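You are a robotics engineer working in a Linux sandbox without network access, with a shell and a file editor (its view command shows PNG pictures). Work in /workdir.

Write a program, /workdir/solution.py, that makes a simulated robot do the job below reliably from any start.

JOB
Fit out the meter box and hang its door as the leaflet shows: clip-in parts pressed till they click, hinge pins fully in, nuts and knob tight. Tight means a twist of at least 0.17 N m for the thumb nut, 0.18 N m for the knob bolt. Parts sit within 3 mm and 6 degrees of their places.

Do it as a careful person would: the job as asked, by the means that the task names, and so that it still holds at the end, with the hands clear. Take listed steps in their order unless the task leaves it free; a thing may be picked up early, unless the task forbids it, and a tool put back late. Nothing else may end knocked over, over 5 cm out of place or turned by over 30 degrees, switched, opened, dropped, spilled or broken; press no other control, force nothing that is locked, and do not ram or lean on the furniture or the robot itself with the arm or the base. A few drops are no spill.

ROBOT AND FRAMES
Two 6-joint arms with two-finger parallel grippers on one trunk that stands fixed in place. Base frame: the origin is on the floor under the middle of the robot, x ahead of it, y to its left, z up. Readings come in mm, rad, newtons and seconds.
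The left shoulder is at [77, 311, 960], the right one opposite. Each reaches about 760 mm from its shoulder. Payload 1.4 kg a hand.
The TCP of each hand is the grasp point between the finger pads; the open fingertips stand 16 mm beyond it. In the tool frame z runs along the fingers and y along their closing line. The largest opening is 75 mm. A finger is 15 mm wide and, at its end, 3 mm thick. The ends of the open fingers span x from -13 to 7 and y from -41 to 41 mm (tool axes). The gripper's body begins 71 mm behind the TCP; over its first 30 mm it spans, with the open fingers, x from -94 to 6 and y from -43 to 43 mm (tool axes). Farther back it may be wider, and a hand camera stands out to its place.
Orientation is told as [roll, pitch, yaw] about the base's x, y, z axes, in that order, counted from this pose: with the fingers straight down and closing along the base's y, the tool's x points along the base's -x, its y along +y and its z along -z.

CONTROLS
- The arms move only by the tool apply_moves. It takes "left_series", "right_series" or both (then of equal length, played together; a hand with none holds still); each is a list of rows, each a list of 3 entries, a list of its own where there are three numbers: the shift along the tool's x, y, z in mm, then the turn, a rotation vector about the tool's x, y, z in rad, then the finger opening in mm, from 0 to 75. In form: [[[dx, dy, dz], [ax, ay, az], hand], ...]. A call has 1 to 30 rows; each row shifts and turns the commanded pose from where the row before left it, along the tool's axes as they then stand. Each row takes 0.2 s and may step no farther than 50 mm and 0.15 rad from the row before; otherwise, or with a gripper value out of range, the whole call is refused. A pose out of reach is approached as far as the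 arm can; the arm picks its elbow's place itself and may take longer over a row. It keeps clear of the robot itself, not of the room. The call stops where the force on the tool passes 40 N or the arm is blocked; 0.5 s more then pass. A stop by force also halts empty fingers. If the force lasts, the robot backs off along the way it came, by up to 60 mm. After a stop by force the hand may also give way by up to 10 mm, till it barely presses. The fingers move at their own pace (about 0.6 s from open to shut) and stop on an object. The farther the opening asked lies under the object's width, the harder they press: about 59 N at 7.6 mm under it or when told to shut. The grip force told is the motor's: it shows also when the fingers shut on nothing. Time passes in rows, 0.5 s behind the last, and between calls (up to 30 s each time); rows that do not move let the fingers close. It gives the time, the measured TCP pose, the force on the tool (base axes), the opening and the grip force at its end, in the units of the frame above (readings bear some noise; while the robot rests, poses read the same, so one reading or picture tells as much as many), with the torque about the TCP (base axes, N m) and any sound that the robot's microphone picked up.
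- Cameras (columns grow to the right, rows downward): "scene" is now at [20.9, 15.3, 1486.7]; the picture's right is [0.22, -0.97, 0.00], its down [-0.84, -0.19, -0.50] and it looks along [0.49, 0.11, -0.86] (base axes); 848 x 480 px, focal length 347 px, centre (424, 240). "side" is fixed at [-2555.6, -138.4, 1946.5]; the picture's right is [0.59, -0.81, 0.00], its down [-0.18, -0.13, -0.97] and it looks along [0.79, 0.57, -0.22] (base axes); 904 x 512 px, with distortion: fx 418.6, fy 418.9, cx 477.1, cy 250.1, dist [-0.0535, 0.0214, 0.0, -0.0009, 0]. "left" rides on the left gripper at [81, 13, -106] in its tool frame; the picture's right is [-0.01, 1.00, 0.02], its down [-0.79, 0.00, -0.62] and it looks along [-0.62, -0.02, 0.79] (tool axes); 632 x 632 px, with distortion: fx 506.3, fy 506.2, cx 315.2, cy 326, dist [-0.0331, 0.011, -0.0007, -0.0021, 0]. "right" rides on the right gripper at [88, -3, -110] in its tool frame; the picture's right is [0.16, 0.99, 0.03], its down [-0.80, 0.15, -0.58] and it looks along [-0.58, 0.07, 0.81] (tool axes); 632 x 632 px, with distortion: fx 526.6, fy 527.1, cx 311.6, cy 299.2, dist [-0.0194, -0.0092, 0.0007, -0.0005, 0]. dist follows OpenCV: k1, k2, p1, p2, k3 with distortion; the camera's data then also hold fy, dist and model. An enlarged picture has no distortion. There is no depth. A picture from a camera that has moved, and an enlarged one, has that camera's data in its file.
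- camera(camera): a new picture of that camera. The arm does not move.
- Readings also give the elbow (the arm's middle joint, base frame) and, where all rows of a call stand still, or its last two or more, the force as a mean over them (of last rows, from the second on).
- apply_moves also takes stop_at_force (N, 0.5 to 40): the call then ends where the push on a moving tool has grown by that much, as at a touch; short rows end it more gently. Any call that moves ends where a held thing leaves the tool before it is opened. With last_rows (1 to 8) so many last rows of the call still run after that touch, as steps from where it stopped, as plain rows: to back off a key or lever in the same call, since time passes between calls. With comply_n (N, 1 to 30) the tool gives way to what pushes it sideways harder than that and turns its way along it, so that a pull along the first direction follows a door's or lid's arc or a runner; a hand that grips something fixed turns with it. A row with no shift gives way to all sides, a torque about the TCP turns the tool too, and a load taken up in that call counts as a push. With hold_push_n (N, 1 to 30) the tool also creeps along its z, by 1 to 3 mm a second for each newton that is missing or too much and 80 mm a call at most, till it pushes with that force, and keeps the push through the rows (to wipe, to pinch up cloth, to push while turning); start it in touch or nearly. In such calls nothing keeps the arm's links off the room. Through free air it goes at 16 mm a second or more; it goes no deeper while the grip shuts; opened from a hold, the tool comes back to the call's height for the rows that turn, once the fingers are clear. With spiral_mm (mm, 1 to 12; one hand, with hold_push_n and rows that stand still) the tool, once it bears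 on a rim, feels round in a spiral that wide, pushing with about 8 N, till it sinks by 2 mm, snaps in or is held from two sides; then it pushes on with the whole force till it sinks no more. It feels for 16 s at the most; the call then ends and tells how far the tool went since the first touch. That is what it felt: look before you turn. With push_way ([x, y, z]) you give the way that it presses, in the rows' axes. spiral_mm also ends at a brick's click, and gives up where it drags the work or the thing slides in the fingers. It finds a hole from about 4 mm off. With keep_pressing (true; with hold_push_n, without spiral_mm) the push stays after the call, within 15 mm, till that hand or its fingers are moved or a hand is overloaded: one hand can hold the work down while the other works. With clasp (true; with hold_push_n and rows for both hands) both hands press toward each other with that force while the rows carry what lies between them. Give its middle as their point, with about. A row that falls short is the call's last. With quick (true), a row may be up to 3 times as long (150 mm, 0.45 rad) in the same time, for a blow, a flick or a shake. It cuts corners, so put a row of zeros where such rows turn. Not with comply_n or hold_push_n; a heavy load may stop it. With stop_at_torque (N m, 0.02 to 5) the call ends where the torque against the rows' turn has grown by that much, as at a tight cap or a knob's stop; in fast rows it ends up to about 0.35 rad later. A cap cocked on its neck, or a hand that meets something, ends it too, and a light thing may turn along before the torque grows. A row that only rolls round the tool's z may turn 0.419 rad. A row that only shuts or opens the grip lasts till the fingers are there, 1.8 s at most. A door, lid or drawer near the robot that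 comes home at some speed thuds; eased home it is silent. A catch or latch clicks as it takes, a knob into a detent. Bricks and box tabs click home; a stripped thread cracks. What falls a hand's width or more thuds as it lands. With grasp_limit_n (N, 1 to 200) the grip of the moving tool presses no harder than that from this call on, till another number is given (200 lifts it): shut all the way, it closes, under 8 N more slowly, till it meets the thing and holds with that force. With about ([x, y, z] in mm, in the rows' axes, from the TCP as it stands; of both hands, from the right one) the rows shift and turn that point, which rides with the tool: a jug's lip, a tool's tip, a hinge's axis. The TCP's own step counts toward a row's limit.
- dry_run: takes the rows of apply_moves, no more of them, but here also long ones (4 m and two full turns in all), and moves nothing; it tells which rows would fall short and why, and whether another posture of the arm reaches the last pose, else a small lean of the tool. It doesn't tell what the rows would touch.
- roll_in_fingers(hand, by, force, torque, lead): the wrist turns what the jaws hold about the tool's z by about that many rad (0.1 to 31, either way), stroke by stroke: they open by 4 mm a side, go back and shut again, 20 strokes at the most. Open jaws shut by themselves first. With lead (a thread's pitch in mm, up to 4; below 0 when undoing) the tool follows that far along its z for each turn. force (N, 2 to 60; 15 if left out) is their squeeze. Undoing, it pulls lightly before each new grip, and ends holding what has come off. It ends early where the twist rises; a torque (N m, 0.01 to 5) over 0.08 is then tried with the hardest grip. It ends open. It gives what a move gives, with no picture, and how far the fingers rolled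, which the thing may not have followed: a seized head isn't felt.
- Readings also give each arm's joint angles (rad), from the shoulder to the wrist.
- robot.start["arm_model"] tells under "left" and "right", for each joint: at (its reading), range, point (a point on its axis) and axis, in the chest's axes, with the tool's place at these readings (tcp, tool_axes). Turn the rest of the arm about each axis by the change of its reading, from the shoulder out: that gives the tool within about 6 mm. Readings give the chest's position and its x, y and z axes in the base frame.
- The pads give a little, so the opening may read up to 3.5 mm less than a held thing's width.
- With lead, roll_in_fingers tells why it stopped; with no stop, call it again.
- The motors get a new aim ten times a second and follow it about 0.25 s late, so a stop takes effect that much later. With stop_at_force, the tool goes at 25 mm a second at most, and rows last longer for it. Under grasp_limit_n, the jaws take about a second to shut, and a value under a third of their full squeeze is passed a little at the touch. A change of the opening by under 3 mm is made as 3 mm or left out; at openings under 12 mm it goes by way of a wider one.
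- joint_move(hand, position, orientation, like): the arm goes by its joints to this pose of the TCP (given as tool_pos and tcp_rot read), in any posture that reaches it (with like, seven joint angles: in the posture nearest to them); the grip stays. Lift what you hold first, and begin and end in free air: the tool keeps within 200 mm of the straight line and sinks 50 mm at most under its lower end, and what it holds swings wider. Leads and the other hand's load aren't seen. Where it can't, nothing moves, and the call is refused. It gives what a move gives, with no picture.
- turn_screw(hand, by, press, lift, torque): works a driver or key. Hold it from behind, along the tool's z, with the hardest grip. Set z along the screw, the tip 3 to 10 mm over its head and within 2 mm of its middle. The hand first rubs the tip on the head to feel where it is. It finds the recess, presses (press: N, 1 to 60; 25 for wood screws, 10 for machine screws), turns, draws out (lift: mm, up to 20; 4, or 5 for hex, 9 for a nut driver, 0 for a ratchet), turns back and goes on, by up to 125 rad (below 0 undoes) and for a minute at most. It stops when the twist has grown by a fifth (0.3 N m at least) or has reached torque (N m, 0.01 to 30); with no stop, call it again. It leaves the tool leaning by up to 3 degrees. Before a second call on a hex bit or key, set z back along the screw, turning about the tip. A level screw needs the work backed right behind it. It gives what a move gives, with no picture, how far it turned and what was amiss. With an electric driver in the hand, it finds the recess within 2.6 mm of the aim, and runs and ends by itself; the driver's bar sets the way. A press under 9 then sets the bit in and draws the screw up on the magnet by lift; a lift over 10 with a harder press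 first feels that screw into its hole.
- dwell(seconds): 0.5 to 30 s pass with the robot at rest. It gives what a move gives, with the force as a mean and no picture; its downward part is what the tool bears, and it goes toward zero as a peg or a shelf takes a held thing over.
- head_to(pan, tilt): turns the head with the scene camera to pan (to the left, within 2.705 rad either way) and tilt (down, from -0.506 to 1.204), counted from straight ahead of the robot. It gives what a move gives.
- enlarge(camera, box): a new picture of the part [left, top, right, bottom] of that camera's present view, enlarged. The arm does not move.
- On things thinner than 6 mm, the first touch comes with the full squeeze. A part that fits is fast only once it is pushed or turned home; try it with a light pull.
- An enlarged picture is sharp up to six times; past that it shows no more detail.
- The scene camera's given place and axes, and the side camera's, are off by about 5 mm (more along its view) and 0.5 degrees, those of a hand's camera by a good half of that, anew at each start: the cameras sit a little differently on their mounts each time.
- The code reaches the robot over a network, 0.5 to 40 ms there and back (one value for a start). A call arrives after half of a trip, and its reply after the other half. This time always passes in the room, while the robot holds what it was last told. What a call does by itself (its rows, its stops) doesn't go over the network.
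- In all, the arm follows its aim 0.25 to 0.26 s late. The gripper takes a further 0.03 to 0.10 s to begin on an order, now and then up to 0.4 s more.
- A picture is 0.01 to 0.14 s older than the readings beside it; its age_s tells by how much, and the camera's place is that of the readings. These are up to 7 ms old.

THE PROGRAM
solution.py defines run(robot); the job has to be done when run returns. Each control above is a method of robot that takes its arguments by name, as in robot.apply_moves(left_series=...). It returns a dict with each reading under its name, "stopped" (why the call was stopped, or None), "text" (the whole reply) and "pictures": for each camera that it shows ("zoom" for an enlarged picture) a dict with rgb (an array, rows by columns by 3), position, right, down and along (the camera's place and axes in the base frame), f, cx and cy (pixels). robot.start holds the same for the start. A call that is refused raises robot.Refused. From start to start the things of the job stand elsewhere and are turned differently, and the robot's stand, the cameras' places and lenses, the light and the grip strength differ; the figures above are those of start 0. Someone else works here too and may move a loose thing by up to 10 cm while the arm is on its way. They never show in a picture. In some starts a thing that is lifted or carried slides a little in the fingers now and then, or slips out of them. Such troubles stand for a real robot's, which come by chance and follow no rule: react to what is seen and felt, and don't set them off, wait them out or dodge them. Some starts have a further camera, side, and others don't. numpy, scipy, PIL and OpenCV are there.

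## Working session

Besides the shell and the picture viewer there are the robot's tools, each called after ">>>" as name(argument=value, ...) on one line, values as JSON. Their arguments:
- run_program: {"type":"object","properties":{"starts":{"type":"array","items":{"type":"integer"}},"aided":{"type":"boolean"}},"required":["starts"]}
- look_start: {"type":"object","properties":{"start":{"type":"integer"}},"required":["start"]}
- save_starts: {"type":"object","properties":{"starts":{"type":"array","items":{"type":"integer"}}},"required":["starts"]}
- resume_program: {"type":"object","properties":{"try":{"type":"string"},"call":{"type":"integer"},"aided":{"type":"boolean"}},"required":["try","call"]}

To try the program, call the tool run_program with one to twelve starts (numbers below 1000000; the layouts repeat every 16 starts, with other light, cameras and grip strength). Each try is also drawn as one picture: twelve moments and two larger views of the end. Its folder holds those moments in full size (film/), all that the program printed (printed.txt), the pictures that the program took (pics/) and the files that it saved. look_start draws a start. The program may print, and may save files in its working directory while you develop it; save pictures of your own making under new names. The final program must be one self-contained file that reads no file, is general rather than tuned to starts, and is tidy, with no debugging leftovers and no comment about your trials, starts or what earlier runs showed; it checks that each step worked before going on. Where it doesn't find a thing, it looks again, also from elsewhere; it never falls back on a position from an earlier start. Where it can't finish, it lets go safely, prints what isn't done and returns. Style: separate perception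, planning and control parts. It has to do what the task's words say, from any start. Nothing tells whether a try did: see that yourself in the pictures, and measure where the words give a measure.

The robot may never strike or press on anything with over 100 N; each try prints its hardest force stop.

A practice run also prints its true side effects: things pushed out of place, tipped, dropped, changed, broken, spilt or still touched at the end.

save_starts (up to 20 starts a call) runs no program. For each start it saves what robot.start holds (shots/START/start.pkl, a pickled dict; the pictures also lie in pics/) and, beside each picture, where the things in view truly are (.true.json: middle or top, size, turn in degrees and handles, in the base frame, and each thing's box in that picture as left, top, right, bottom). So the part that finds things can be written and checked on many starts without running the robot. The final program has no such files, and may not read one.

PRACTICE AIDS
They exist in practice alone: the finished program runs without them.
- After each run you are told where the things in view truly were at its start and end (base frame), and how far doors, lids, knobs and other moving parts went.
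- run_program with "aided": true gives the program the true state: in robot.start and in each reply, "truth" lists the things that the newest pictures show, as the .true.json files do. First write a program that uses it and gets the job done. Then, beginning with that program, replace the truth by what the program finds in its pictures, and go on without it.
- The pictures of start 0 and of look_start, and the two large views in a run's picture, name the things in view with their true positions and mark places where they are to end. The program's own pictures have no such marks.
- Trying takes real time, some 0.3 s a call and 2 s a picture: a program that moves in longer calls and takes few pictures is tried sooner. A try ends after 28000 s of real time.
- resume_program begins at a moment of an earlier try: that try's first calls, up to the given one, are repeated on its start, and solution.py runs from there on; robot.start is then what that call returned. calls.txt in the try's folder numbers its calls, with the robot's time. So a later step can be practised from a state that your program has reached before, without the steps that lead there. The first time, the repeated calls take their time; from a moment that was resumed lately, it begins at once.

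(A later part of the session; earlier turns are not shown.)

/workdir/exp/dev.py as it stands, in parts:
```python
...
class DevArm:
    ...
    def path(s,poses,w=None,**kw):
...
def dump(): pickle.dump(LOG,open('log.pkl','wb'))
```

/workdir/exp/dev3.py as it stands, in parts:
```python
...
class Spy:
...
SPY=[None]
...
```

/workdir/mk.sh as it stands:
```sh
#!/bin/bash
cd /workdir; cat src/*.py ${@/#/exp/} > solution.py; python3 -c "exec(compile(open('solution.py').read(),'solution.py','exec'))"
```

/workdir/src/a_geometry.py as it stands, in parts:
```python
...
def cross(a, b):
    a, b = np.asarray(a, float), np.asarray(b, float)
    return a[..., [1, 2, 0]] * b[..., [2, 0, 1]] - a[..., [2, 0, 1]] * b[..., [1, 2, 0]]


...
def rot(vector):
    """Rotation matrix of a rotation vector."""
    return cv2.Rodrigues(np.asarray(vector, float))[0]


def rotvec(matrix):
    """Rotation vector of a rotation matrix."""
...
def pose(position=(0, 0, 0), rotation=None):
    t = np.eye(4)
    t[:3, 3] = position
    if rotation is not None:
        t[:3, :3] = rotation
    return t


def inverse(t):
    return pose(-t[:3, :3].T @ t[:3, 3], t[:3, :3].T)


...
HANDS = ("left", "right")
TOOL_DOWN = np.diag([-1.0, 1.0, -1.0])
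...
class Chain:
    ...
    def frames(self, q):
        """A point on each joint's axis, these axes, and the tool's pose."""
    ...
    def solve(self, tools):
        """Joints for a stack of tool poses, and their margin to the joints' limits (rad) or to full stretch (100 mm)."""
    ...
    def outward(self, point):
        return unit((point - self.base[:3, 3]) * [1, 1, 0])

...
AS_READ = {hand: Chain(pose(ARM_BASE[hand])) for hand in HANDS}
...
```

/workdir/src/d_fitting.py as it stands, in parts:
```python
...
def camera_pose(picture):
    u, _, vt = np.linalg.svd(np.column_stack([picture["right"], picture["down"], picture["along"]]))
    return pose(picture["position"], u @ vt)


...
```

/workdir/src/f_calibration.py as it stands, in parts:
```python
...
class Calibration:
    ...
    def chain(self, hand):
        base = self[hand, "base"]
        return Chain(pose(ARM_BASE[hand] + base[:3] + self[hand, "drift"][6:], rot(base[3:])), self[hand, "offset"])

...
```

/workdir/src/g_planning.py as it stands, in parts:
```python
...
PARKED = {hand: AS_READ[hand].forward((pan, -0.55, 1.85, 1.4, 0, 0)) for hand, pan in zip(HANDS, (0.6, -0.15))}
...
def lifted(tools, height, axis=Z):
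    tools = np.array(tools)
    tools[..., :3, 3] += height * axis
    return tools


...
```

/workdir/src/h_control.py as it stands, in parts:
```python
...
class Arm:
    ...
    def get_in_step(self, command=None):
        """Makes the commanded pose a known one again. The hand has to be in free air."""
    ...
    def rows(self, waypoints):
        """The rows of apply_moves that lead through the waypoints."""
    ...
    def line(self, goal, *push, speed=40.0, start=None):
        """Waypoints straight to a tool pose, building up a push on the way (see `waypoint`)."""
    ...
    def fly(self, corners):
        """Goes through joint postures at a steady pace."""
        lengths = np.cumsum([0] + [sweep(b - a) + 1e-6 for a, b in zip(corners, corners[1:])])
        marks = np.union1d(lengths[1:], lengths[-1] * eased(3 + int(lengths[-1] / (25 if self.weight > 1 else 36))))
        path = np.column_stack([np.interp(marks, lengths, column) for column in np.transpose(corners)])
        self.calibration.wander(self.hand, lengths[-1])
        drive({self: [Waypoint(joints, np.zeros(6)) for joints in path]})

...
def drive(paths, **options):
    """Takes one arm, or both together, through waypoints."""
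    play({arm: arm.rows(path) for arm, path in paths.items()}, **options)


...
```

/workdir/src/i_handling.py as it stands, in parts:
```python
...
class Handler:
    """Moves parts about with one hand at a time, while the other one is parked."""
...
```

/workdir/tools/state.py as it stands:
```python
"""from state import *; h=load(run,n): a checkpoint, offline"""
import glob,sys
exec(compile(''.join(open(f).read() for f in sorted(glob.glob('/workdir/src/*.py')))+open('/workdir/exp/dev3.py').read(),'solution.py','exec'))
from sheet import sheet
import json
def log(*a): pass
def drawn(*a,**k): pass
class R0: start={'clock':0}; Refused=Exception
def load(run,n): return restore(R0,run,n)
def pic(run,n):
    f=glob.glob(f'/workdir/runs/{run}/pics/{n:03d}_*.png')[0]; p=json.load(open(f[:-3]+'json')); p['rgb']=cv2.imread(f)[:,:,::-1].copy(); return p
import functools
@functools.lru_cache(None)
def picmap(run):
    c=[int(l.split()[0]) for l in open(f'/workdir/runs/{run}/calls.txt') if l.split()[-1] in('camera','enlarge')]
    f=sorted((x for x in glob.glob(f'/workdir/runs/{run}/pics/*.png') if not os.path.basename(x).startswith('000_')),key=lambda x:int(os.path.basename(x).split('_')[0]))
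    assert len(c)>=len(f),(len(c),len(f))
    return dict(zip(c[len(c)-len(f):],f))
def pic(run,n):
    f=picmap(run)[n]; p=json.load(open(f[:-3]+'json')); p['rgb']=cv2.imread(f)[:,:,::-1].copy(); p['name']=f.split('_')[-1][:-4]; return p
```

>>> run_program(starts=[1,2,3,6], aided=true)

```text
start 1: the program ran to its end; ended at 2561 s after 1506 calls; force stops 0; side effects: none; picture: runs/037_start1/film.png
truly, at the start (base frame, mm): fuse board middle [657.0, -399.0, 758.0], turned 86.0 degrees; case door middle [671.0, 209.0, 769.0], turned 77.0 degrees; hinge pin middle [506.0, 290.0, 770.0], turned 86.0 degrees; hinge pin middle [551.0, 284.0, 770.0], turned 12.0 degrees; cable grommet middle [402.0, -128.0, 743.0], turned 7.0 degrees; cable grommet middle [567.0, -241.0, 757.0], turned -157.0 degrees; earth grommet middle [420.0, -52.0, 743.0], turned 128.0 degrees; thumb nut middle [521.0, 109.0, 757.0], turned -51.0 degrees; thumb nut middle [372.0, -370.0, 743.0], turned -119.0 degrees; fuse carrier middle [416.0, -246.0, 756.0], turned 112.0 degrees; fuse carrier middle [397.0, -404.0, 756.0], turned -43.0 degrees; fuse carrier middle [473.0, -385.0, 756.0], turned 53.0 degrees; neutral link middle [435.0, -420.0, 758.0], turned 77.0 degrees; main switch middle [518.0, -460.0, 768.0], turned 56.0 degrees; electric meter middle [525.0, -312.0, 765.0], turned -149.0 degrees; terminal cover middle [547.0, -399.0, 757.0], turned 106.0 degrees
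truly, at the end (base frame, mm): case door middle [624.0, -83.0, 825.0], turned -100.0 degrees; hinge pin middle [702.0, -214.0, 819.0], turned -12.0 degrees; hinge pin middle [743.0, 12.0, 819.0], turned 2.0 degrees; electric meter middle [650.0, -61.0, 788.0], turned -100.0 degrees; sight window middle [666.0, -63.0, 822.0], turned -101.0 degrees; knob bolt middle [542.0, -68.0, 822.0], turned -116.0 degrees
[795 1382s] TROUBLE the fingers don't get round the fuse carrier
[1340 2338s] TROUBLE the fingers don't get round the sight window
[1385 2402s] TROUBLE the fingers don't get round the sight window
All parts are fitted.
[1506 2561s] home off [-4.  2.] -3.3 3619s real 94s cpu

start 2: the program ran to its end; ended at 1697 s after 989 calls; force stops 0; side effects: meter fuse0 is still touched; meter parts board hangs over the edge; picture: runs/037_start2/film.png
truly, at the start (base frame, mm): fuse board middle [636.0, -176.0, 764.0], turned -89.0 degrees; case door middle [568.0, 402.0, 775.0], turned 91.0 degrees; hinge pin middle [383.0, 464.0, 776.0], turned 90.0 degrees; hinge pin middle [429.0, 466.0, 776.0], turned 90.0 degrees; cable grommet middle [352.0, 235.0, 750.0], turned -92.0 degrees; cable grommet middle [344.0, 182.0, 752.0], turned -85.0 degrees; earth grommet middle [354.0, 59.0, 748.0], turned -165.0 degrees; thumb nut middle [362.0, -36.0, 748.0], turned 102.0 degrees; thumb nut middle [391.0, -80.0, 762.0], turned -62.0 degrees; fuse carrier middle [526.0, -334.0, 761.0], turned 3.0 degrees; fuse carrier middle [420.0, -281.0, 761.0], turned -63.0 degrees; fuse carrier middle [474.0, -251.0, 769.0], turned 132.0 degrees; neutral link middle [430.0, -218.0, 764.0], turned 0.0 degrees; main switch middle [484.0, -302.0, 763.0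], turned 38.0 degrees; electric meter middle [513.0, -98.0, 771.0], turned 176.0 degrees; sight window middle [367.0, 291.0, 761.0], turned 83.0 degrees
truly, at the end (base frame, mm): fuse board middle [505.0, 105.0, 783.0], turned -87.0 degrees; case door middle [487.0, 400.0, 775.0], turned 91.0 degrees; hinge pin middle [301.0, 462.0, 776.0], turned 4.0 degrees; hinge pin middle [347.0, 464.0, 776.0], turned 4.0 degrees; cable grommet middle [410.0, 184.0, 771.0], turned 73.0 degrees; cable grommet middle [418.0, 15.0, 771.0], turned -173.0 degrees; earth grommet middle [412.0, 140.0, 771.0], turned -16.0 degrees; thumb nut middle [464.0, 191.0, 785.0], turned 166.0 degrees; thumb nut middle [473.0, 14.0, 785.0], turned -76.0 degrees; fuse carrier middle [325.0, 242.0, 772.0], turned -120.0 degrees; fuse carrier middle [532.0, 46.0, 797.0], turned -87.0 degrees; fuse carrier middle [531.0, 77.0, 797.0], turned 93.0 degrees; neutral link middle [353.0, -220.0, 764.0], turned 1.0 degrees; main switch middle [408.0, -305.0, 763.0], turned 41.0 degrees; electric meter middle [435.0, -100.0, 771.0], turned 176.0 degrees; terminal cover middle [466.0, -278.0, 762.0], turned 179.0 degrees
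ut of reach, approached as far as the arm can: row 4 (row 4: the arm would meet the robo
[924 1620s] TROUBLE right hand out of reach, approached as far as the arm can: row 6 (row 6: the arm would meet the robo
[929 1626s] TROUBLE right hand out of reach, approached as far as the arm can: row 4 (row 4: the arm would meet the robo
[934 1632s] TROUBLE right hand out of reach, approached as far as the arm can: row 4 (row 4: the arm would meet the robo
[939 1638s] TROUBLE right hand out of reach, approached as far as the arm can: row 6 (row 6: the arm would meet the robo
[944 1643s] TROUBLE right hand out of reach, approached as far as the arm can: row 4 (row 4: the arm would meet the robo
[949 1649s] TROUBLE right hand out of reach, approached as far as the arm can: row 6 (row 6: the arm would meet the robo
[949 1649s] TROUBLE right hand out of reach, approached as far as the arm can: row 6 (row 6: the arm would meet the robo
Stopped because right hand out of reach, approached as far as the arm can: row 6 (row 6: the arm would meet the robot's body; short by 6.0 mm and 0.017 rad). Not done: fuse carrier, neutral link, main switch, electric meter, terminal cover, case door, hinge pin, hinge pin, knob bolt, sight window.
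[954 1655s] TROUBLE right hand out of reach, approached as far as the arm can: row 4 (row 4: the arm would meet the robo
[959 1661s] TROUBLE right hand out of reach, approached as far as the arm can: row 7 (row 7: the arm would meet the robo
[964 1667s] TROUBLE right hand out of reach, approached as far as the arm can: row 4 (row 4: the arm would meet the robo
[969 1673s] TROUBLE right hand out of reach, approached as far as the arm can: row 6 (row 6: the arm would meet the robo
[974 1679s] TROUBLE right hand out of reach, approached as far as the arm can: row 4 (row 4: the arm would meet the robo
[979 1685s] TROUBLE right hand out of reach, approached as far as the arm can: row 6 (row 6: the arm would meet the robo
[984 1691s] TROUBLE right hand out of reach, approached as far as the arm can: row 7 (row 7: the arm would meet the robo
[989 1697s] TROUBLE right hand out of reach, approached as far as the arm can: row 4 (row 4: the arm would meet the robo
[989 1697s] TROUBLE right hand out of reach, approached as far as the arm can: row 4 (row 4: the arm would meet the robo
The board is not back in its place: right hand out of reach, approached as far as the arm can: row 4 (row 4: the arm would meet the robot's body; short by 5.0 mm and 0.0 rad).

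start 3: the program ran to its end; ended at 2889 s after 1951 calls; force stops 0; side effects: none; picture: runs/037_start3/film.png
truly, at the start (base frame, mm): fuse board middle [699.0, -147.0, 755.0], turned 90.0 degrees; case door middle [702.0, 416.0, 766.0], turned 93.0 degrees; hinge pin middle [522.0, 494.0, 767.0], turned 89.0 degrees; hinge pin middle [567.0, 491.0, 767.0], turned 89.0 degrees; cable grommet middle [527.0, 287.0, 754.0], turned -99.0 degrees; cable grommet middle [452.0, 200.0, 740.0], turned 154.0 degrees; earth grommet middle [438.0, -44.0, 740.0], turned 29.0 degrees; thumb nut middle [426.0, -179.0, 740.0], turned 4.0 degrees; thumb nut middle [496.0, 27.0, 754.0], turned 89.0 degrees; fuse carrier middle [482.0, 161.0, 753.0], turned -74.0 degrees; fuse carrier middle [454.0, -253.0, 753.0], turned 74.0 degrees; fuse carrier middle [484.0, -189.0, 753.0], turned -87.0 degrees; neutral link middle [508.0, -124.0, 755.0], turned 18.0 degrees; main switch middle [587.0, -238.0, 765.0], turned -84.0 degrees; electric meter middle [572.0, -51.0, 762.0], turned -81.0 degrees; terminal cover middle [462.0, -139.0, 754.0], turned 159.0 degrees
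truly, at the end (base frame, mm): fuse board middle [672.0, 137.0, 774.0], turned -91.0 degrees; case door middle [681.0, 431.0, 766.0], turned 95.0 degrees; hinge pin middle [498.0, 500.0, 767.0], turned 178.0 degrees; hinge pin middle [543.0, 499.0, 767.0], turned 178.0 degrees; cable grommet middle [585.0, 221.0, 762.0], turned -175.0 degrees; cable grommet middle [582.0, 55.0, 762.0], turned 168.0 degrees; thumb nut middle [636.0, 50.0, 776.0], turned -109.0 degrees; thumb nut middle [639.0, 224.0, 776.0], turned -15.0 degrees; fuse carrier middle [695.0, 107.0, 788.0], turned -91.0 degrees; fuse carrier middle [694.0, 47.0, 788.0], turned -92.0 degrees; fuse carrier middle [695.0, 77.0, 788.0], turned -90.0 degrees; neutral link middle [636.0, 103.0, 778.0], turned 88.0 degrees; main switch middle [668.0, -69.0, 765.0], turned 39.0 degrees; electric meter middle [574.0, -42.0, 762.0], turned -78.0 degrees; terminal cover middle [466.0, -135.0, 754.0], turned 161.0 degrees; sight window middle [495.0, 357.0, 752.0], turned -124.0 degrees
[989 1745s] TROUBLE right hand out of reach, approached as far as the arm can: row 6 (row 6: the arm would meet the robo
[1089 1865s] TROUBLE the fingers don't get round the neutral link
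[1144 1931s] TROUBLE the fingers don't get round the neutral link
[1199 1995s] TROUBLE the fingers don't get round the neutral link
[1254 2063s] TROUBLE the fingers don't get round the neutral link
[1309 2126s] TROUBLE the fingers don't get round the neutral link
[1364 2188s] TROUBLE the fingers don't get round the neutral link
[1457 2315s] TROUBLE the fingers don't get round the main switch
[1512 2374s] TROUBLE the fingers don't get round the main switch
[1567 2435s] TROUBLE the fingers don't get round the main switch
[1622 2495s] TROUBLE the fingers don't get round the main switch
[1677 2555s] TROUBLE the fingers don't get round the main switch
[1731 2614s] TROUBLE the fingers don't get round the main switch
[1786 2675s] TROUBLE the fingers don't get round the main switch
[1841 2735s] TROUBLE the fingers don't get round the main switch
[1841 2735s] TROUBLE the fingers don't get round the main switch
Stopped because the fingers don't get round the main switch. Not done: main switch, electric meter, terminal cover, case door, hinge pin, hinge pin, knob bolt, sight window.
[1951 2889s] home off [-13.  -9.] 2.6 3414s real 115s cpu

start 6: the program ran to its end; ended at 2309 s after 1507 calls; force stops 0; side effects: none; picture: runs/037_start6/film.png
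truly, at the start (base frame, mm): fuse board middle [781.0, -334.0, 770.0], turned 148.0 degrees; case door middle [680.0, 341.0, 781.0], turned 82.0 degrees; hinge pin middle [501.0, 402.0, 782.0], turned 93.0 degrees; hinge pin middle [546.0, 402.0, 782.0], turned 93.0 degrees; cable grommet middle [451.0, 69.0, 755.0], turned 175.0 degrees; cable grommet middle [541.0, 214.0, 769.0], turned 115.0 degrees; earth grommet middle [490.0, 220.0, 769.0], turned -126.0 degrees; thumb nut middle [464.0, -130.0, 757.0], turned -89.0 degrees; fuse carrier middle [498.0, -391.0, 763.0], turned -90.0 degrees; fuse carrier middle [480.0, -317.0, 768.0], turned 172.0 degrees; fuse carrier middle [487.0, -240.0, 768.0], turned 71.0 degrees; neutral link middle [535.0, -356.0, 770.0], turned -80.0 degrees; main switch middle [624.0, -339.0, 770.0], turned 2.0 degrees; electric meter middle [516.0, -181.0, 777.0], turned -101.0 degrees; terminal cover middle [549.0, -289.0, 769.0], turned 39.0 degrees; sight window middle [497.0, 159.0, 768.0], turned -174.0 degrees
truly, at the end (base frame, mm): fuse board middle [675.0, 62.0, 789.0], turned -88.0 degrees; case door middle [666.0, 355.0, 781.0], turned 84.0 degrees; hinge pin middle [485.0, 411.0, 782.0], turned -179.0 degrees; hinge pin middle [530.0, 413.0, 782.0], turned -179.0 degrees; thumb nut middle [638.0, 147.0, 791.0], turned -104.0 degrees; thumb nut middle [645.0, -24.0, 791.0], turned 46.0 degrees; fuse carrier middle [701.0, 5.0, 803.0], turned 92.0 degrees; fuse carrier middle [700.0, 34.0, 803.0], turned 92.0 degrees; fuse carrier middle [702.0, -25.0, 803.0], turned -88.0 degrees; neutral link middle [537.0, -345.0, 770.0], turned -78.0 degrees; main switch middle [627.0, -326.0, 770.0], turned 4.0 degrees;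 electric meter middle [515.0, -171.0, 777.0], turned -100.0 degrees; terminal cover middle [551.0, -278.0, 769.0], turned 41.0 degrees; sight window middle [487.0, 168.0, 768.0], turned -173.0 degrees; knob bolt middle [510.0, 357.0, 788.0], turned -88.0 degrees
[84 172s] NO ROOM fuse carrier
[86 173s] NO ROOM fuse carrier
[105 204s] TROUBLE the fingers don't get round the fuse carrier
[125 224s] NO ROOM fuse carrier
[127 225s] NO ROOM fuse carrier
[129 227s] NO ROOM fuse carrier
[1081 1796s] TROUBLE the fingers don't get round the neutral link
[1127 1846s] TROUBLE the fingers don't get round the neutral link
[1173 1898s] TROUBLE the fingers don't get round the neutral link
[1219 1950s] TROUBLE the fingers don't get round the neutral link
[1265 2003s] TROUBLE the fingers don't get round the neutral link
[1311 2054s] TROUBLE the fingers don't get round the neutral link
[1357 2106s] TROUBLE the fingers don't get round the neutral link
[1403 2158s] TROUBLE the fingers don't get round the neutral link
[1403 2158s] TROUBLE the fingers don't get round the neutral link
Stopped because the fingers don't get round the neutral link. Not done: neutral link, main switch, electric meter, terminal cover, case door, hinge pin, hinge pin, knob bolt, sight window.
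[1507 2309s] home off [-15.  -8.] 1.4 2927s real 97s cpu
```

```bash
cd /workdir && awk '/^\[10(6[5-9]|7[0-9]|8[01]) /' runs/037_start6/log.txt | cut -c1-170; echo; awk '/^\[14(4[0-9]|5[0-7]) /' runs/037_start3/log.txt | cut -c1-170; echo; awk '/^\[13(2[5-9]|3[0-9]|40) /' runs/037_start1/log.txt | cut -c1-170; awk '{print $NF}' runs/037_start1/calls.txt | sort | uniq -c; grep CHECKP runs/037_start1/log.txt | cut -c1-80 | head -8
```

```text
[1066 1771s]    home [-1.   0.8 -3.8]
[1067 1771s]    sight 0.63 n104 [-0.3  1.3 -0.4] [-0. -0.  0.]
[1067 1771s]    part neutral link 0.58 n221 [ 0.3 -0.5 -0.1] [ 0.2 -0.5  0.2]
[1073 1784s]    home [ 0.   0.1 -3.4]
[1074 1784s]    sight 0.62 n97 [-0.3 -0.6  0.4] [-0.1 -0.2 -0.1]
[1074 1784s]    part neutral link 0.59 n221 [ 0.1  0.3 -0.1] [ 0.3 -0.2  0.2]
[1080 1796s]    home [-0.9  0.4 -4. ]
[1081 1796s]    sight 0.61 n104 [0.  0.2 0.1] [0. 0. 0.]
[1081 1796s]    part neutral link 0.56 n218 [ 0.1  0.1 -0. ] [ 0.2 -1.   0. ]
[1081 1796s] TROUBLE the fingers don't get round the neutral link
[1081 1796s]  run:2595 run:2515 persist:2318 carry_out:2358 fit:2378 fetch:2370 bring:2211 pick:2092 straddle:2113 

[1442 2289s]    home [-3.7 -0.4  1.9]
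[1443 2289s]    sight 0.70 n120 [-0.1  1.1  0.4] [0.1 0.1 0. ]
[1443 2289s]    part main switch 0.59 n49 [ 0.3 -1.  -0.3] [ 0.  -0.4 -0.2]
[1449 2302s]    home [-5.   2.6 -3.8]
[1450 2302s]    sight 0.69 n131 [0.1 0.1 0.1] [0. 0. 0.]
[1450 2302s]    part main switch 0.00 n0 [0. 0. 0.] [0. 0. 0.]
[1456 2315s]    home [-4.6  1.4 -0.2]
[1457 2315s]    sight 0.73 n128 [-0.2 -0.3 -0.2] [ 0.  0. -0.]
[1457 2315s]    part main switch 0.65 n32 [ 0.2 -0.3 -0.1] [-0.2 -0.4  0.3]
[1457 2315s] TROUBLE the fingers don't get round the main switch
[1457 2315s]  run:2595 run:2515 persist:2318 carry_out:2358 fit:2378 fetch:2370 bring:2211 pick:2092 straddle:2113 

[1325 2314s]    home [-1.1 -2.3 -2.3]
[1326 2314s]    sight 0.55 n165 [ 0.7 -0.4  0. ] [ 0.1 -0.1 -0.1]
[1326 2314s]    part sight window 0.69 n232 [-0.4 -0.1 -0.1] [ 0.1  0.2 -0.3]
[1332 2325s]    home [-2.3 -2.7 -3.3]
[1333 2325s]    sight 0.56 n148 [-0.  -0.4 -0.2] [-0.  -0.1  0. ]
[1333 2325s]    part sight window 0.70 n203 [-0.5 -0.2  0. ] [-0.  -0.1 -0.5]
[1339 2338s]    home [-2.1 -2.8 -2.8]
[1340 2338s]    sight 0.58 n157 [-0.1 -0.3  0.2] [-0.  -0.1 -0. ]
[1340 2338s]    part sight window 0.69 n245 [-0.1 -0.2  0.1] [ 0. -0.  0.]
[1340 2338s] TROUBLE the fingers don't get round the sight window
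[1340 2338s]  run:2595 run:2515 persist:2318 carry_out:2358 fit:2378 fetch:2370 bring:2211 pick:2092 straddle:2113 
   1070 apply_moves
    287 camera
    146 enlarge
      1 head_to
      2 joint_move
[52 87s] CHECKPOINT bearings 90s real 21s cpu
[245 374s] CHECKPOINT pulled 479s real 35s cpu
[271 407s] CHECKPOINT cable grommet 525s real 36s cpu
[295 440s] CHECKPOINT cable grommet 565s real 38s cpu
[338 500s] CHECKPOINT earth grommet 637s real 40s cpu
[364 544s] CHECKPOINT fuse board 683s real 43s cpu
[558 929s] CHECKPOINT thumb nut 1259s real 47s cpu
[736 1275s] CHECKPOINT thumb nut 1890s real 52s cpu
```

```bash
cd /workdir && grep -n -m1 -B22 -A6 "TROUBLE" runs/037_start2/log.txt | cut -c1-260; grep -A2 -B5 "^\[989 " runs/037_start3/log.txt | cut -c1-260
```

```text
347-[511 870s]    sight 0.59 n500 [ 0.3  0.5 -0.1] [0.1 0.  0.1]
348-[512 872s]    home [ 0.1  0.7 -0.4]
349-[514 875s]    twist 0.00 by -45 20.5 1 [-0.4 -1.5  2.  -1.8  0.3  1.4]
350-[515 878s]    twist 0.04 by -45 20.5 1 [-0.2 -1.6  2.  -1.6 -0.   1.4]
351-[516 880s]    twist 0.02 by -37 20.5 1 [ 0.3 -1.5  2.1 -1.6  0.2  1.6]
352-[519 887s]    sight 0.59 n500 [ 0.  -0.   0.1] [-0.  0.  0.]
353-[520 888s]    home [ 0.9  0.5 -0.8]
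354-[522 892s]    twist 0.40 by -45 19.5 1 [-0.7 -1.4  1.7 -1.3  0.2  3.6]
355-[526 895s]    sight 0.55 n479 [-0.8  0.7 -0.9] [-0.3  0.3 -0. ]
356-[526 895s]    depth thumb nut True 0.68 n102 [ 0.3 -0.3 -0.7] [ 0.   0.  -1.9]
357-[526 895s] CHECKPOINT thumb nut 1075s real 48s cpu
358-[528 901s]    sight 0.81 n57 [ 0.4 -1.1  1.6] [-0.3 -0.   0.1]
359-[528 901s]    part thumb nut 0.68 n106 [-0.4 -0.4 -1.6] [ 0.4 -0.2  1. ]
360-[535 915s]    home [ 2.6 -1.2 -1.7]
361-[536 915s]    sight 0.84 n43 [-0.1 -0.3  0.7] [ 0. -0.  0.]
362-[536 915s]    part thumb nut 0.69 n106 [-0.3 -0.4 -1. ] [ 0.  -0.4  0.8]
363-[542 926s]    home [ 2.8  0.8 -4.8]
364-[543 926s]    sight 0.87 n40 [-0.1  0.7  0. ] [0.1 0.  0. ]
365-[543 926s]    part thumb nut 0.70 n106 [-0.3 -0.3 -0.9] [ 0.1  0.4 -0.6]
366-[549 939s]    home [ 3.5 -0.  -1.8]
367-[550 939s]    sight 0.87 n43 [ 0.  -0.4  0.2] [-0. -0.  0.]
368-[550 939s]    part thumb nut 0.70 n106 [-0.1 -0.2 -0.6] [-0.3 -0.3  0.8]
369:[550 939s] TROUBLE the fingers don't get round the thumb nut
370-[550 939s]  run:2595 run:2515 persist:2318 carry_out:2358 fit:2378 fetch:2370 bring:2211 pick:2092 straddle:2113 
371-[561 952s]    jig 0.55 n1200 [ 0.2 -0.   0. ] [0.  0.  0.1] [468.98 105.88 768.1   -1.51   0.96]
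372-[573 952s] survey missing []
373-[575 958s]    sight 0.78 n35 [-2.4  1.   0.7] [ 0.2  0.4 -0.2]
374-[575 958s]    part thumb nut 0.76 n102 [0.6 0.4 0.4] [-0.2  0.4  0.7]
375-[582 973s]    home [-1.   0.1 -2.5]
[985 1734s]    load 0.56 n183 [-0.3 -0.3  0.1] [-0.1  0.1  0.2] w 38.8
[985 1734s] pick fuse carrier right 39.5 reads 38.8 lean 23 grip 56.1 tip [ 0.8 -0.1  5.5] plan [0.  0.  7.5]
[988 1744s]    sight 0.43 n326 [ 0.1 -0.  -0.6] [-0.2 -0.3  0.1]
[988 1744s]    load 0.48 n192 [ 0.2  0.4 -1.5] [-1.7  2.7 -0. ] w 38.8
[988 1744s]   off [ 3.4 -3.  19.4] [-3.3 -3.1 -0.1] lean 66
[989 1745s] TROUBLE right hand out of reach, approached as far as the arm can: row 6 (row 6: the arm would meet the robo
[989 1745s] t's body; short by 6.0 mm and 0.017 rad) carry_out:2358 fit:2378 fetch:2370 bring:2216 put:2143 lower:2137 follow:1965 drive:1996 play:2010 
[1008 1766s]    jig 0.58 n1200 [ 0. -0.  0.] [0. 0. 0.] [498.17 126.98 758.29  -1.67   0.94]
[1024 1766s] survey missing []
```

```bash
cd /workdir && grep -n "TROUBLE\|CHECKP" runs/037_start2/log.txt | cut -c1-110 | sed -n 8,18p; grep -m1 -B8 -A12 "TROUBLE right" runs/037_start2/log.txt | cut -c1-200; head -c 600 runs/037_start2/calls.txt; cat > /tmp/h.py <<'EOF'
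import sys; sys.path.insert(0,'/workdir/tools')
from state import *
import re
for run in ('037_start1','037_start2','037_start3','037_start6'):
    pm=picmap(run); rows=[]
    for l in open(f'/workdir/runs/{run}/log.txt'):
        m=re.match(r'\[(\d+) \d+s\]\s+home \[(.*)\]',l)
        if m and int(m[1])+1 in pm:
            f=pm[int(m[1])+1]; hand=f.split('_')[-1][:-4]; p=json.load(open(f[:-3]+'json')); rows.append((hand,camera_pose(p),np.array(m[2].split(),float)))
    cps=sorted(int(re.findall(r'state(\d+)',f)[0]) for f in glob.glob(f'/workdir/runs/{run}/state*.pkl')); h=load(run,cps[1])
    print(run)
    for hand in HANDS:
        R=[(AS_READ[hand].solve(c@inverse(h.calibration.mounts[hand]))[0],e) for hh,c,e in rows if hh==hand]
        q=np.array([r[0] for r in R]); e=np.array([r[1] for r in R])
        for lo,hi in ((0,1.2),(1.2,1.6),(1.6,1.9),(1.9,2.1),(2.1,3)):
            s=(q[:,2]>lo)&(q[:,2]<=hi)
            if s.any(): print('  ',hand,lo,s.sum(),'q2',q[s,1].mean().round(2),e[s].mean(0),e[s].std(0))
EOF
cd tools; python3 /tmp/h.py
```

```text
369:[550 939s] TROUBLE the fingers don't get round the thumb nut
491:[822 1454s] CHECKPOINT thumb nut 1900s real 56s cpu
516:[850 1499s] CHECKPOINT fuse carrier 1950s real 58s cpu
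559:[895 1572s] CHECKPOINT fuse carrier 2039s real 62s cpu
575:[914 1609s] TROUBLE right hand out of reach, approached as far as the arm can: row 4 (row 4: the arm would
577:[919 1614s] TROUBLE right hand out of reach, approached as far as the arm can: row 4 (row 4: the arm would
579:[924 1620s] TROUBLE right hand out of reach, approached as far as the arm can: row 6 (row 6: the arm would
581:[929 1626s] TROUBLE right hand out of reach, approached as far as the arm can: row 4 (row 4: the arm would
583:[934 1632s] TROUBLE right hand out of reach, approached as far as the arm can: row 4 (row 4: the arm would
585:[939 1638s] TROUBLE right hand out of reach, approached as far as the arm can: row 6 (row 6: the arm would
587:[944 1643s] TROUBLE right hand out of reach, approached as far as the arm can: row 4 (row 4: the arm would
[906 1594s]    home [-0.1  0.9 -0.4]
[907 1594s]    sight 0.40 n13 [-0.  -0.   0.1] [-0.1 -0.  -0. ]
[907 1594s]    part fuse carrier 0.67 n200 [-0.  -0.1  0.2] [-0.7  1.5 -0.2]
[910 1597s]    load 0.59 n190 [-0.6 -0.3 -0.4] [-0.4  0.7  0.2] w 27.8
[910 1597s] pick fuse carrier right 28.7 reads 27.8 lean 14 grip 54.0 tip [ 2.2 -0.  23.2] plan [ 1.9  0.  22.5]
[913 1607s]    sight 0.62 n263 [-1.3 -0.3 -1.3] [-0.3  0.1 -0. ]
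[913 1607s]    load 0.57 n190 [ 0.1 -0.  -0. ] [ 0.7 -0.1  0. ] w 27.8
[913 1607s]   off [ 2.8 -0.3 22.7] [ 0.   0.2 -0.2] lean 77
[914 1609s] TROUBLE right hand out of reach, approached as far as the arm can: row 4 (row 4: the arm would meet the robo
[914 1609s] t's body; short by 6.0 mm and 0.0 rad) carry_out:2358 fit:2378 fetch:2370 bring:2216 put:2143 lower:2137 follow:1965 drive:1996 play:2010 
[919 1614s] TROUBLE right hand out of reach, approached as far as the arm can: row 4 (row 4: the arm would meet the robo
[919 1614s] t's body; short by 7.0 mm and 0.0 rad) <module>:75 run:2595 run:2515 persist:2317 recover:2328 get_clear:2193 lower:2137 follow:1965 drive:1996 play:2010 
[924 1620s] TROUBLE right hand out of reach, approached as far as the arm can: row 6 (row 6: the arm would meet the robo
[924 1620s] t's body; short by 4.0 mm and 0.017 rad) <module>:75 run:2595 run:2515 persist:2317 recover:2328 get_clear:2193 lower:2137 follow:1965 drive:1996 play:2010 
[929 1626s] TROUBLE right hand out of reach, approached as far as the arm can: row 4 (row 4: the arm would meet the robo
[929 1626s] t's body; short by 5.0 mm and 0.0 rad) <module>:75 run:2595 run:2515 persist:2317 recover:2328 get_clear:2193 lower:2137 follow:1965 drive:1996 play:2010 
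[934 1632s] TROUBLE right hand out of reach, approached as far as the arm can: row 4 (row 4: the arm would meet the robo
[934 1632s] t's body; short by 6.0 mm and 0.0 rad) <module>:75 run:2595 run:2515 persist:2317 recover:2328 get_clear:2193 lower:2137 follow:1965 drive:1996 play:2010 
[939 1638s] TROUBLE right hand out of reach, approached as far as the arm can: row 6 (row 6: the arm would meet the robo
[939 1638s] t's body; short by 4.0 mm and 0.017 rad) <module>:75 run:2595 run:2515 persist:2317 recover:2328 get_clear:2193 lower:2137 follow:1965 drive:1996 play:2010 
[944 1643s] TROUBLE right hand out of reach, approached as far as the arm can: row 4 (row 4: the arm would meet the robo
1 1.6 s joint_move
2 2.8 s joint_move
3 3.9 s head_to
4 3.9 s camera
5 4.2 s enlarge
6 4.2 s enlarge
7 4.2 s enlarge
8 4.2 s enlarge
9 4.2 s enlarge
10 4.2 s enlarge
11 9.3 s apply_moves
12 9.3 s camera
13 14.2 s apply_moves
14 14.2 s camera
15 21.3 s apply_moves
16 22.3 s apply_moves
17 22.3 s camera
18 25.7 s apply_moves
19 25.7 s camera
20 30.3 s apply_moves
21 30.3 s camera
22 36.9 s apply_moves
23 38.0 s apply_moves
24 38.0 s camera
25 42.4 s apply_moves
26 42.4 s camera
27 49.0 s apply_moves
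28 50.5 s apply_moves
29 55.5 s apply_moves
30 55.5 s camera
31 61.2 s apply_moves
32 61.2 s came037_start1
   left 0 4 q2 1.16 [-1.05  0.42 -1.  ] [1.65 0.93 0.92]
   left 1.2 7 q2 0.87 [-2.26  1.29 -2.54] [1.54 1.   0.58]
   left 1.6 2 q2 0.85 [ 0.2   0.45 -0.95] [0.6  0.05 0.45]
   left 2.1 9 q2 0.38 [-0.71  0.42 -1.06] [0.95 0.53 0.53]
   right 0 2 q2 1.17 [-1.45 -1.1  -0.55] [0.25 0.2  0.05]
   right 1.2 10 q2 0.88 [-1.48 -1.61 -1.78] [1.01 1.16 0.97]
   right 1.6 3 q2 0.71 [-1.2  -1.13 -0.7 ] [0.62 0.66 0.65]
   right 1.9 2 q2 0.59 [ 0.05 -0.1  -0.85] [0.85 0.4  0.15]
   right 2.1 8 q2 0.39 [ 0.78 -0.45 -0.33] [1.19 0.63 0.5 ]
037_start2
   left 0 4 q2 1.14 [ 2.4  -0.12 -2.25] [1.04 0.71 1.53]
   left 1.2 1 q2 0.72 [ 0.7  0.6 -1. ] [0. 0. 0.]
   left 1.6 1 q2 0.66 [ 0.5  0.3 -0.8] [0. 0. 0.]
   left 1.9 1 q2 0.57 [-0.1  0.4 -0.7] [0. 0. 0.]
   left 2.1 5 q2 0.3 [-0.88  0.18 -0.98] [0.29 0.27 0.63]
   right 0 5 q2 1.19 [-1.08 -0.12 -1.98] [0.66 0.65 0.95]
   right 1.2 4 q2 0.95 [-0.45 -0.7  -1.38] [0.59 1.12 0.39]
   right 1.6 1 q2 0.66 [ 0.1 -1.  -1.4] [0. 0. 0.]
   right 1.9 1 q2 0.73 [-0.4  0.4 -1.7] [0. 0. 0.]
   right 2.1 4 q2 0.38 [-0.9  -0.1  -1.48] [0.54 0.29 0.63]
037_start3
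   left 0 44 q2 1.12 [-4.79  0.9   1.36] [1.64 1.45 2.55]
   left 1.2 2 q2 0.92 [-1.1  -0.25 -0.2 ] [0.3  0.15 0.3 ]
   left 1.6 1 q2 0.63 [ 0.   1.  -1.1] [0. 0. 0.]
   left 1.9 2 q2 0.6 [-0.85 -1.95 -0.35] [0.25 1.35 0.05]
   left 2.1 1 q2 0.35 [0.3 0.9 1.3] [0. 0. 0.]
   right 0 2 q2 1.17 [-0.1   0.55 -1.15] [0.3  0.05 0.35]
   right 1.2 2 q2 1.0 [-1.35  0.2  -0.8 ] [0.25 0.7  0.4 ]
   right 1.6 2 q2 0.66 [-0.15 -0.15 -0.1 ] [0.35 0.25 0.3 ]
   right 1.9 2 q2 0.59 [-0.55 -0.8   0.3 ] [0.95 0.5  0.  ]
   right 2.1 2 q2 0.43 [-0.75 -0.2  -1.  ] [0.25 0.8  0.  ]
037_start6
   left 0 4 q2 1.04 [-0.3   0.42 -1.2 ] [0.56 0.95 0.32]
   left 1.6 2 q2 0.62 [-0.9   0.75 -1.05] [0.4  0.25 0.15]
   left 2.1 4 q2 0.32 [-1.4  -0.15 -0.65] [0.72 0.26 0.62]
   right 0 4 q2 1.11 [-0.5   0.22 -0.8 ] [0.55 0.38 0.7 ]
   right 1.9 6 q2 0.48 [-1.03  0.9  -3.23] [0.72 0.47 1.29]
   right 2.1 36 q2 0.46 [-0.89 -0.09 -2.52] [0.69 1.27 2.04]
```

```bash
cd /workdir && cat > /tmp/h.py <<'EOF'
import sys; sys.path.insert(0,'/workdir/tools')
from state import *
for run,c,n in (('037_start2',895,913),('037_start3',None,988)):
    c=c or min(int(f.split('state')[-1][:-4]) for f in glob.glob(f'/workdir/runs/{run}/state*.pkl'))
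    h=load(run,c); p=pic(run,n); T=camera_pose(p)@inverse(h.calibration.mounts['right']); q=AS_READ['right'].solve(T)[0]; print(q,'\n',AS_READ['right'].frames(q)[0].round(),T[:3,3],camera_pose(p)[:3,3],T[:3,2])
EOF
cd tools; python3 /tmp/h.py; cd ..; cat > exp/e20.py <<'EOF'

def run(robot):
    SPY[0]=robot=Spy(robot); h=Handler(robot); rng=np.random.default_rng(1); out=[]; dry=[]
    for hand,arm in h.arms.items(): arm.get_in_step(PARKED[hand]); arm.opening=30.
    def rec(tag,paths):
        before={a:(a.target,a.joints,a.posture) for a in paths}; drive(paths)
        for a in paths: out.append(dict(tag=tag,hand=a.hand,path=np.array([w.joints for w in paths[a]]),joints0=before[a][1],lead0=before[a][2].lead,joints=a.joints,reading=a.posture.reading,lead=a.posture.lead))
    for k in range(16):
        G={}
        for hand,arm in h.arms.items():
            s=1 if hand=='left' else -1
            while True:
                p=np.array([rng.uniform(300,680),s*rng.uniform(170,330),875]); o=arm.chain.outward(p); l=rng.uniform(0,.7)
                T=pose(p,rot(cross(o,Z)*l)@rot(o*rng.uniform(-.2,.2))@rot(Z*rng.uniform(-1.4,1.4))@TOOL_DOWN)
                if arm.chain.solve([T,lifted(T,25)])[1].min()>.1 and arm.chain.solve(T)[0][2]<(1.2 if k%2 else 3): break
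            G[arm]=T; arm.fly([arm.target,arm.chain.solve(lifted(T,25))[0]])
        rec('first',{a:(lambda p:p+p[-1:])(a.line(T,speed=25)) for a,T in G.items()})
        for j in range(2):
            P={}
            for a,T in G.items(): p=a.line(lifted(T,9)); p=p+a.line(T,speed=15,start=p[-1]); P[a]=p+p[-1:]
            rec('again',P)
        rec('up',{a:(lambda p:p+p[-1:])(a.line(lifted(T,25))) for a,T in G.items()})
    for hand,arm in h.arms.items():
        arm.fly([arm.target,arm.chain.solve(PARKED[hand])[0]])
    for hand,arm in h.arms.items():
        for k in range(60):
            s=1 if hand=='left' else -1; rng=np.random.default_rng(k+int(abs(robot.start['left_tool_pos'][0])*1000))
            while True:
                p=np.array([rng.uniform(260,450),s*rng.uniform(-330,330),rng.uniform(750,900)]); o=arm.chain.outward(p); l=rng.uniform(0.3,1.4)
                T=pose(p,rot(Z*rng.uniform(-.9,.9))@rot(cross(o,Z)*l)@rot(Z*rng.uniform(-2,2))@TOOL_DOWN); q,m=AS_READ[hand].solve(T)
                if m>.05 and AS_READ[hand].frames(q)[0][3:,0].min()<240: break
            ch=inverse(arm.command)@T
            r=robot.dry_run(**{hand+'_series':[[ch[:3,3].tolist(),rotvec(ch).tolist(),30]]}); dry.append((hand,q,r['text']))
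    pickle.dump((out,dry),open('log.pkl','wb')); print(dry[0][2][:300])
EOF
./mk.sh dev3.py e20.py
```

```text
[ 1.17  0.92  1.91 -1.08  0.12  0.06] 
 [[  60. -300.  960.]
 [  68. -282.  960.]
 [ 151.  -89. 1120.]
 [ 202.   32.  905.]
 [ 231.   99.  891.]
 [ 231.   99.  891.]] [307.91 234.33 817.66] [249.  129.9 756.8] [ 0.5   0.85 -0.18]
[ 1.22  0.98  1.6  -0.53  0.62  0.3 ] 
 [[  60. -300.  960.]
 [  67. -281.  960.]
 [ 142.  -75. 1107.]
 [ 205.   95.  932.]
 [ 227.  157.  898.]
 [ 227.  157.  898.]] [344.77 228.01 793.92] [232.8 158.9 756.3] [ 0.79  0.48 -0.38]
```

>>> run_program(starts=[1,2,3,6], aided=true)

```text
start 1: the program ran to its end; ended at 272 s after 220 calls; force stops 0; side effects: none; picture: runs/038_start1/film.png
truly, at the start (base frame, mm): fuse board middle [657.0, -399.0, 758.0], turned 86.0 degrees; case door middle [671.0, 209.0, 769.0], turned 77.0 degrees; hinge pin middle [506.0, 290.0, 770.0], turned 86.0 degrees; hinge pin middle [551.0, 284.0, 770.0], turned 12.0 degrees; cable grommet middle [402.0, -128.0, 743.0], turned 7.0 degrees; cable grommet middle [567.0, -241.0, 757.0], turned -157.0 degrees; earth grommet middle [420.0, -52.0, 743.0], turned 128.0 degrees; thumb nut middle [521.0, 109.0, 757.0], turned -51.0 degrees; thumb nut middle [372.0, -370.0, 743.0], turned -119.0 degrees; fuse carrier middle [416.0, -246.0, 756.0], turned 112.0 degrees; fuse carrier middle [397.0, -404.0, 756.0], turned -43.0 degrees; fuse carrier middle [473.0, -385.0, 756.0], turned 53.0 degrees; neutral link middle [435.0, -420.0, 758.0], turned 77.0 degrees; main switch middle [518.0, -460.0, 768.0], turned 56.0 degrees; electric meter middle [525.0, -312.0, 765.0], turned -149.0 degrees; terminal cover middle [547.0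, -399.0, 757.0], turned 106.0 degrees
truly, at the end (base frame, mm): fuse board middle [657.0, -399.0, 758.0], turned 86.0 degrees; case door middle [671.0, 209.0, 769.0], turned 77.0 degrees; hinge pin middle [506.0, 290.0, 770.0], turned 86.0 degrees; hinge pin middle [551.0, 284.0, 770.0], turned 12.0 degrees; cable grommet middle [402.0, -128.0, 743.0], turned 7.0 degrees; cable grommet middle [567.0, -241.0, 757.0], turned -157.0 degrees; earth grommet middle [420.0, -52.0, 743.0], turned 128.0 degrees; thumb nut middle [521.0, 109.0, 757.0], turned -51.0 degrees; thumb nut middle [372.0, -370.0, 743.0], turned -119.0 degrees; fuse carrier middle [416.0, -246.0, 756.0], turned 112.0 degrees; fuse carrier middle [397.0, -404.0, 756.0], turned -43.0 degrees; fuse carrier middle [473.0, -385.0, 756.0], turned 53.0 degrees; neutral link middle [435.0, -420.0, 758.0], turned 77.0 degrees; main switch middle [518.0, -460.0, 768.0], turned 56.0 degrees; electric meter middle [525.0, -312.0, 765.0], turned -149.0 degrees; terminal cover middle [547.0, -399.0, 757.0], turned 106.0 degrees
every row is in reach

start 2: the program ran to its end; ended at 270 s after 220 calls; force stops 0; side effects: none; picture: runs/038_start2/film.png
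truly, at the start (base frame, mm): fuse board middle [636.0, -176.0, 764.0], turned -89.0 degrees; case door middle [568.0, 402.0, 775.0], turned 91.0 degrees; hinge pin middle [383.0, 464.0, 776.0], turned 90.0 degrees; hinge pin middle [429.0, 466.0, 776.0], turned 90.0 degrees; cable grommet middle [352.0, 235.0, 750.0], turned -92.0 degrees; cable grommet middle [344.0, 182.0, 752.0], turned -85.0 degrees; earth grommet middle [354.0, 59.0, 748.0], turned -165.0 degrees; thumb nut middle [362.0, -36.0, 748.0], turned 102.0 degrees; thumb nut middle [391.0, -80.0, 762.0], turned -62.0 degrees; fuse carrier middle [526.0, -334.0, 761.0], turned 3.0 degrees; fuse carrier middle [420.0, -281.0, 761.0], turned -63.0 degrees; fuse carrier middle [474.0, -251.0, 769.0], turned 132.0 degrees; neutral link middle [430.0, -218.0, 764.0], turned 0.0 degrees; main switch middle [484.0, -302.0, 763.0], turned 38.0 degrees; electric meter middle [513.0, -98.0, 771.0], turned 176.0 degrees; sight window middle [367.0, 291.0, 761.0], turned 83.0 degrees
truly, at the end (base frame, mm): fuse board middle [636.0, -176.0, 764.0], turned -89.0 degrees; case door middle [568.0, 402.0, 775.0], turned 91.0 degrees; hinge pin middle [383.0, 464.0, 776.0], turned 90.0 degrees; hinge pin middle [429.0, 466.0, 776.0], turned 90.0 degrees; cable grommet middle [352.0, 235.0, 750.0], turned -92.0 degrees; cable grommet middle [344.0, 182.0, 752.0], turned -85.0 degrees; earth grommet middle [354.0, 59.0, 748.0], turned -165.0 degrees; thumb nut middle [362.0, -36.0, 748.0], turned 102.0 degrees; thumb nut middle [391.0, -80.0, 762.0], turned -62.0 degrees; fuse carrier middle [526.0, -334.0, 761.0], turned 3.0 degrees; fuse carrier middle [420.0, -281.0, 761.0], turned -63.0 degrees; fuse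 carrier middle [474.0, -251.0, 769.0], turned 132.0 degrees; neutral link middle [430.0, -218.0, 764.0], turned 0.0 degrees; main switch middle [484.0, -302.0, 763.0], turned 38.0 degrees; electric meter middle [513.0, -98.0, 771.0], turned 176.0 degrees; terminal cover middle [542.0, -277.0, 762.0], turned 178.0 degrees
every row is in reach

start 3: the program ran to its end; ended at 274 s after 220 calls; force stops 0; side effects: none; picture: runs/038_start3/film.png
truly, at the start (base frame, mm): fuse board middle [699.0, -147.0, 755.0], turned 90.0 degrees; case door middle [702.0, 416.0, 766.0], turned 93.0 degrees; hinge pin middle [522.0, 494.0, 767.0], turned 89.0 degrees; hinge pin middle [567.0, 491.0, 767.0], turned 89.0 degrees; cable grommet middle [527.0, 287.0, 754.0], turned -99.0 degrees; cable grommet middle [452.0, 200.0, 740.0], turned 154.0 degrees; earth grommet middle [438.0, -44.0, 740.0], turned 29.0 degrees; thumb nut middle [426.0, -179.0, 740.0], turned 4.0 degrees; thumb nut middle [496.0, 27.0, 754.0], turned 89.0 degrees; fuse carrier middle [482.0, 161.0, 753.0], turned -74.0 degrees; fuse carrier middle [454.0, -253.0, 753.0], turned 74.0 degrees; fuse carrier middle [484.0, -189.0, 753.0], turned -87.0 degrees; neutral link middle [508.0, -124.0, 755.0], turned 18.0 degrees; main switch middle [587.0, -238.0, 765.0], turned -84.0 degrees; electric meter middle [572.0, -51.0, 762.0], turned -81.0 degrees; terminal cover middle [462.0, -139.0, 754.0], turned 159.0 degrees
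truly, at the end (base frame, mm): fuse board middle [699.0, -147.0, 755.0], turned 90.0 degrees; case door middle [702.0, 416.0, 766.0], turned 93.0 degrees; hinge pin middle [522.0, 494.0, 767.0], turned 89.0 degrees; hinge pin middle [567.0, 491.0, 767.0], turned 89.0 degrees; cable grommet middle [527.0, 287.0, 754.0], turned -99.0 degrees; cable grommet middle [452.0, 200.0, 740.0], turned 154.0 degrees; earth grommet middle [438.0, -44.0, 740.0], turned 29.0 degrees; thumb nut middle [426.0, -179.0, 740.0], turned 4.0 degrees; thumb nut middle [496.0, 27.0, 754.0], turned 89.0 degrees; fuse carrier middle [482.0, 161.0, 753.0], turned -74.0 degrees; fuse carrier middle [454.0, -253.0, 753.0], turned 74.0 degrees; fuse carrier middle [484.0, -189.0, 753.0], turned -87.0 degrees; neutral link middle [508.0, -124.0, 755.0], turned 18.0 degrees; main switch middle [587.0, -238.0, 765.0], turned -84.0 degrees; electric meter middle [572.0, -51.0, 762.0], turned -81.0 degrees; terminal cover middle [462.0, -139.0, 754.0], turned 159.0 degrees
every row is in reach

start 6: the program ran to its end; ended at 269 s after 220 calls; force stops 0; side effects: none; picture: runs/038_start6/film.png
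truly, at the start (base frame, mm): fuse board middle [781.0, -334.0, 770.0], turned 148.0 degrees; case door middle [680.0, 341.0, 781.0], turned 82.0 degrees; hinge pin middle [501.0, 402.0, 782.0], turned 93.0 degrees; hinge pin middle [546.0, 402.0, 782.0], turned 93.0 degrees; cable grommet middle [451.0, 69.0, 755.0], turned 175.0 degrees; cable grommet middle [541.0, 214.0, 769.0], turned 115.0 degrees; earth grommet middle [490.0, 220.0, 769.0], turned -126.0 degrees; thumb nut middle [464.0, -130.0, 757.0], turned -89.0 degrees; fuse carrier middle [498.0, -391.0, 763.0], turned -90.0 degrees; fuse carrier middle [480.0, -317.0, 768.0], turned 172.0 degrees; fuse carrier middle [487.0, -240.0, 768.0], turned 71.0 degrees; neutral link middle [535.0, -356.0, 770.0], turned -80.0 degrees; main switch middle [624.0, -339.0, 770.0], turned 2.0 degrees; electric meter middle [516.0, -181.0, 777.0], turned -101.0 degrees; terminal cover middle [549.0, -289.0, 769.0], turned 39.0 degrees; sight window middle [497.0, 159.0, 768.0], turned -174.0 degrees
truly, at the end (base frame, mm): fuse board middle [781.0, -334.0, 770.0], turned 148.0 degrees; case door middle [680.0, 341.0, 781.0], turned 82.0 degrees; hinge pin middle [501.0, 402.0, 782.0], turned 93.0 degrees; hinge pin middle [546.0, 402.0, 782.0], turned 93.0 degrees; cable grommet middle [451.0, 69.0, 755.0], turned 175.0 degrees; cable grommet middle [541.0, 214.0, 769.0], turned 115.0 degrees; earth grommet middle [490.0, 220.0, 769.0], turned -126.0 degrees; thumb nut middle [464.0, -130.0, 757.0], turned -89.0 degrees; thumb nut middle [556.0, -411.0, 755.0], turned 66.0 degrees; fuse carrier middle [498.0, -391.0, 763.0], turned -90.0 degrees; fuse carrier middle [480.0, -317.0, 768.0], turned 172.0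 degrees; fuse carrier middle [487.0, -240.0, 768.0], turned 71.0 degrees; neutral link middle [535.0, -356.0, 770.0], turned -80.0 degrees; main switch middle [624.0, -339.0, 770.0], turned 2.0 degrees; electric meter middle [516.0, -181.0, 777.0], turned -101.0 degrees; terminal cover middle [549.0, -289.0, 769.0], turned 39.0 degrees
every row is in reach
```

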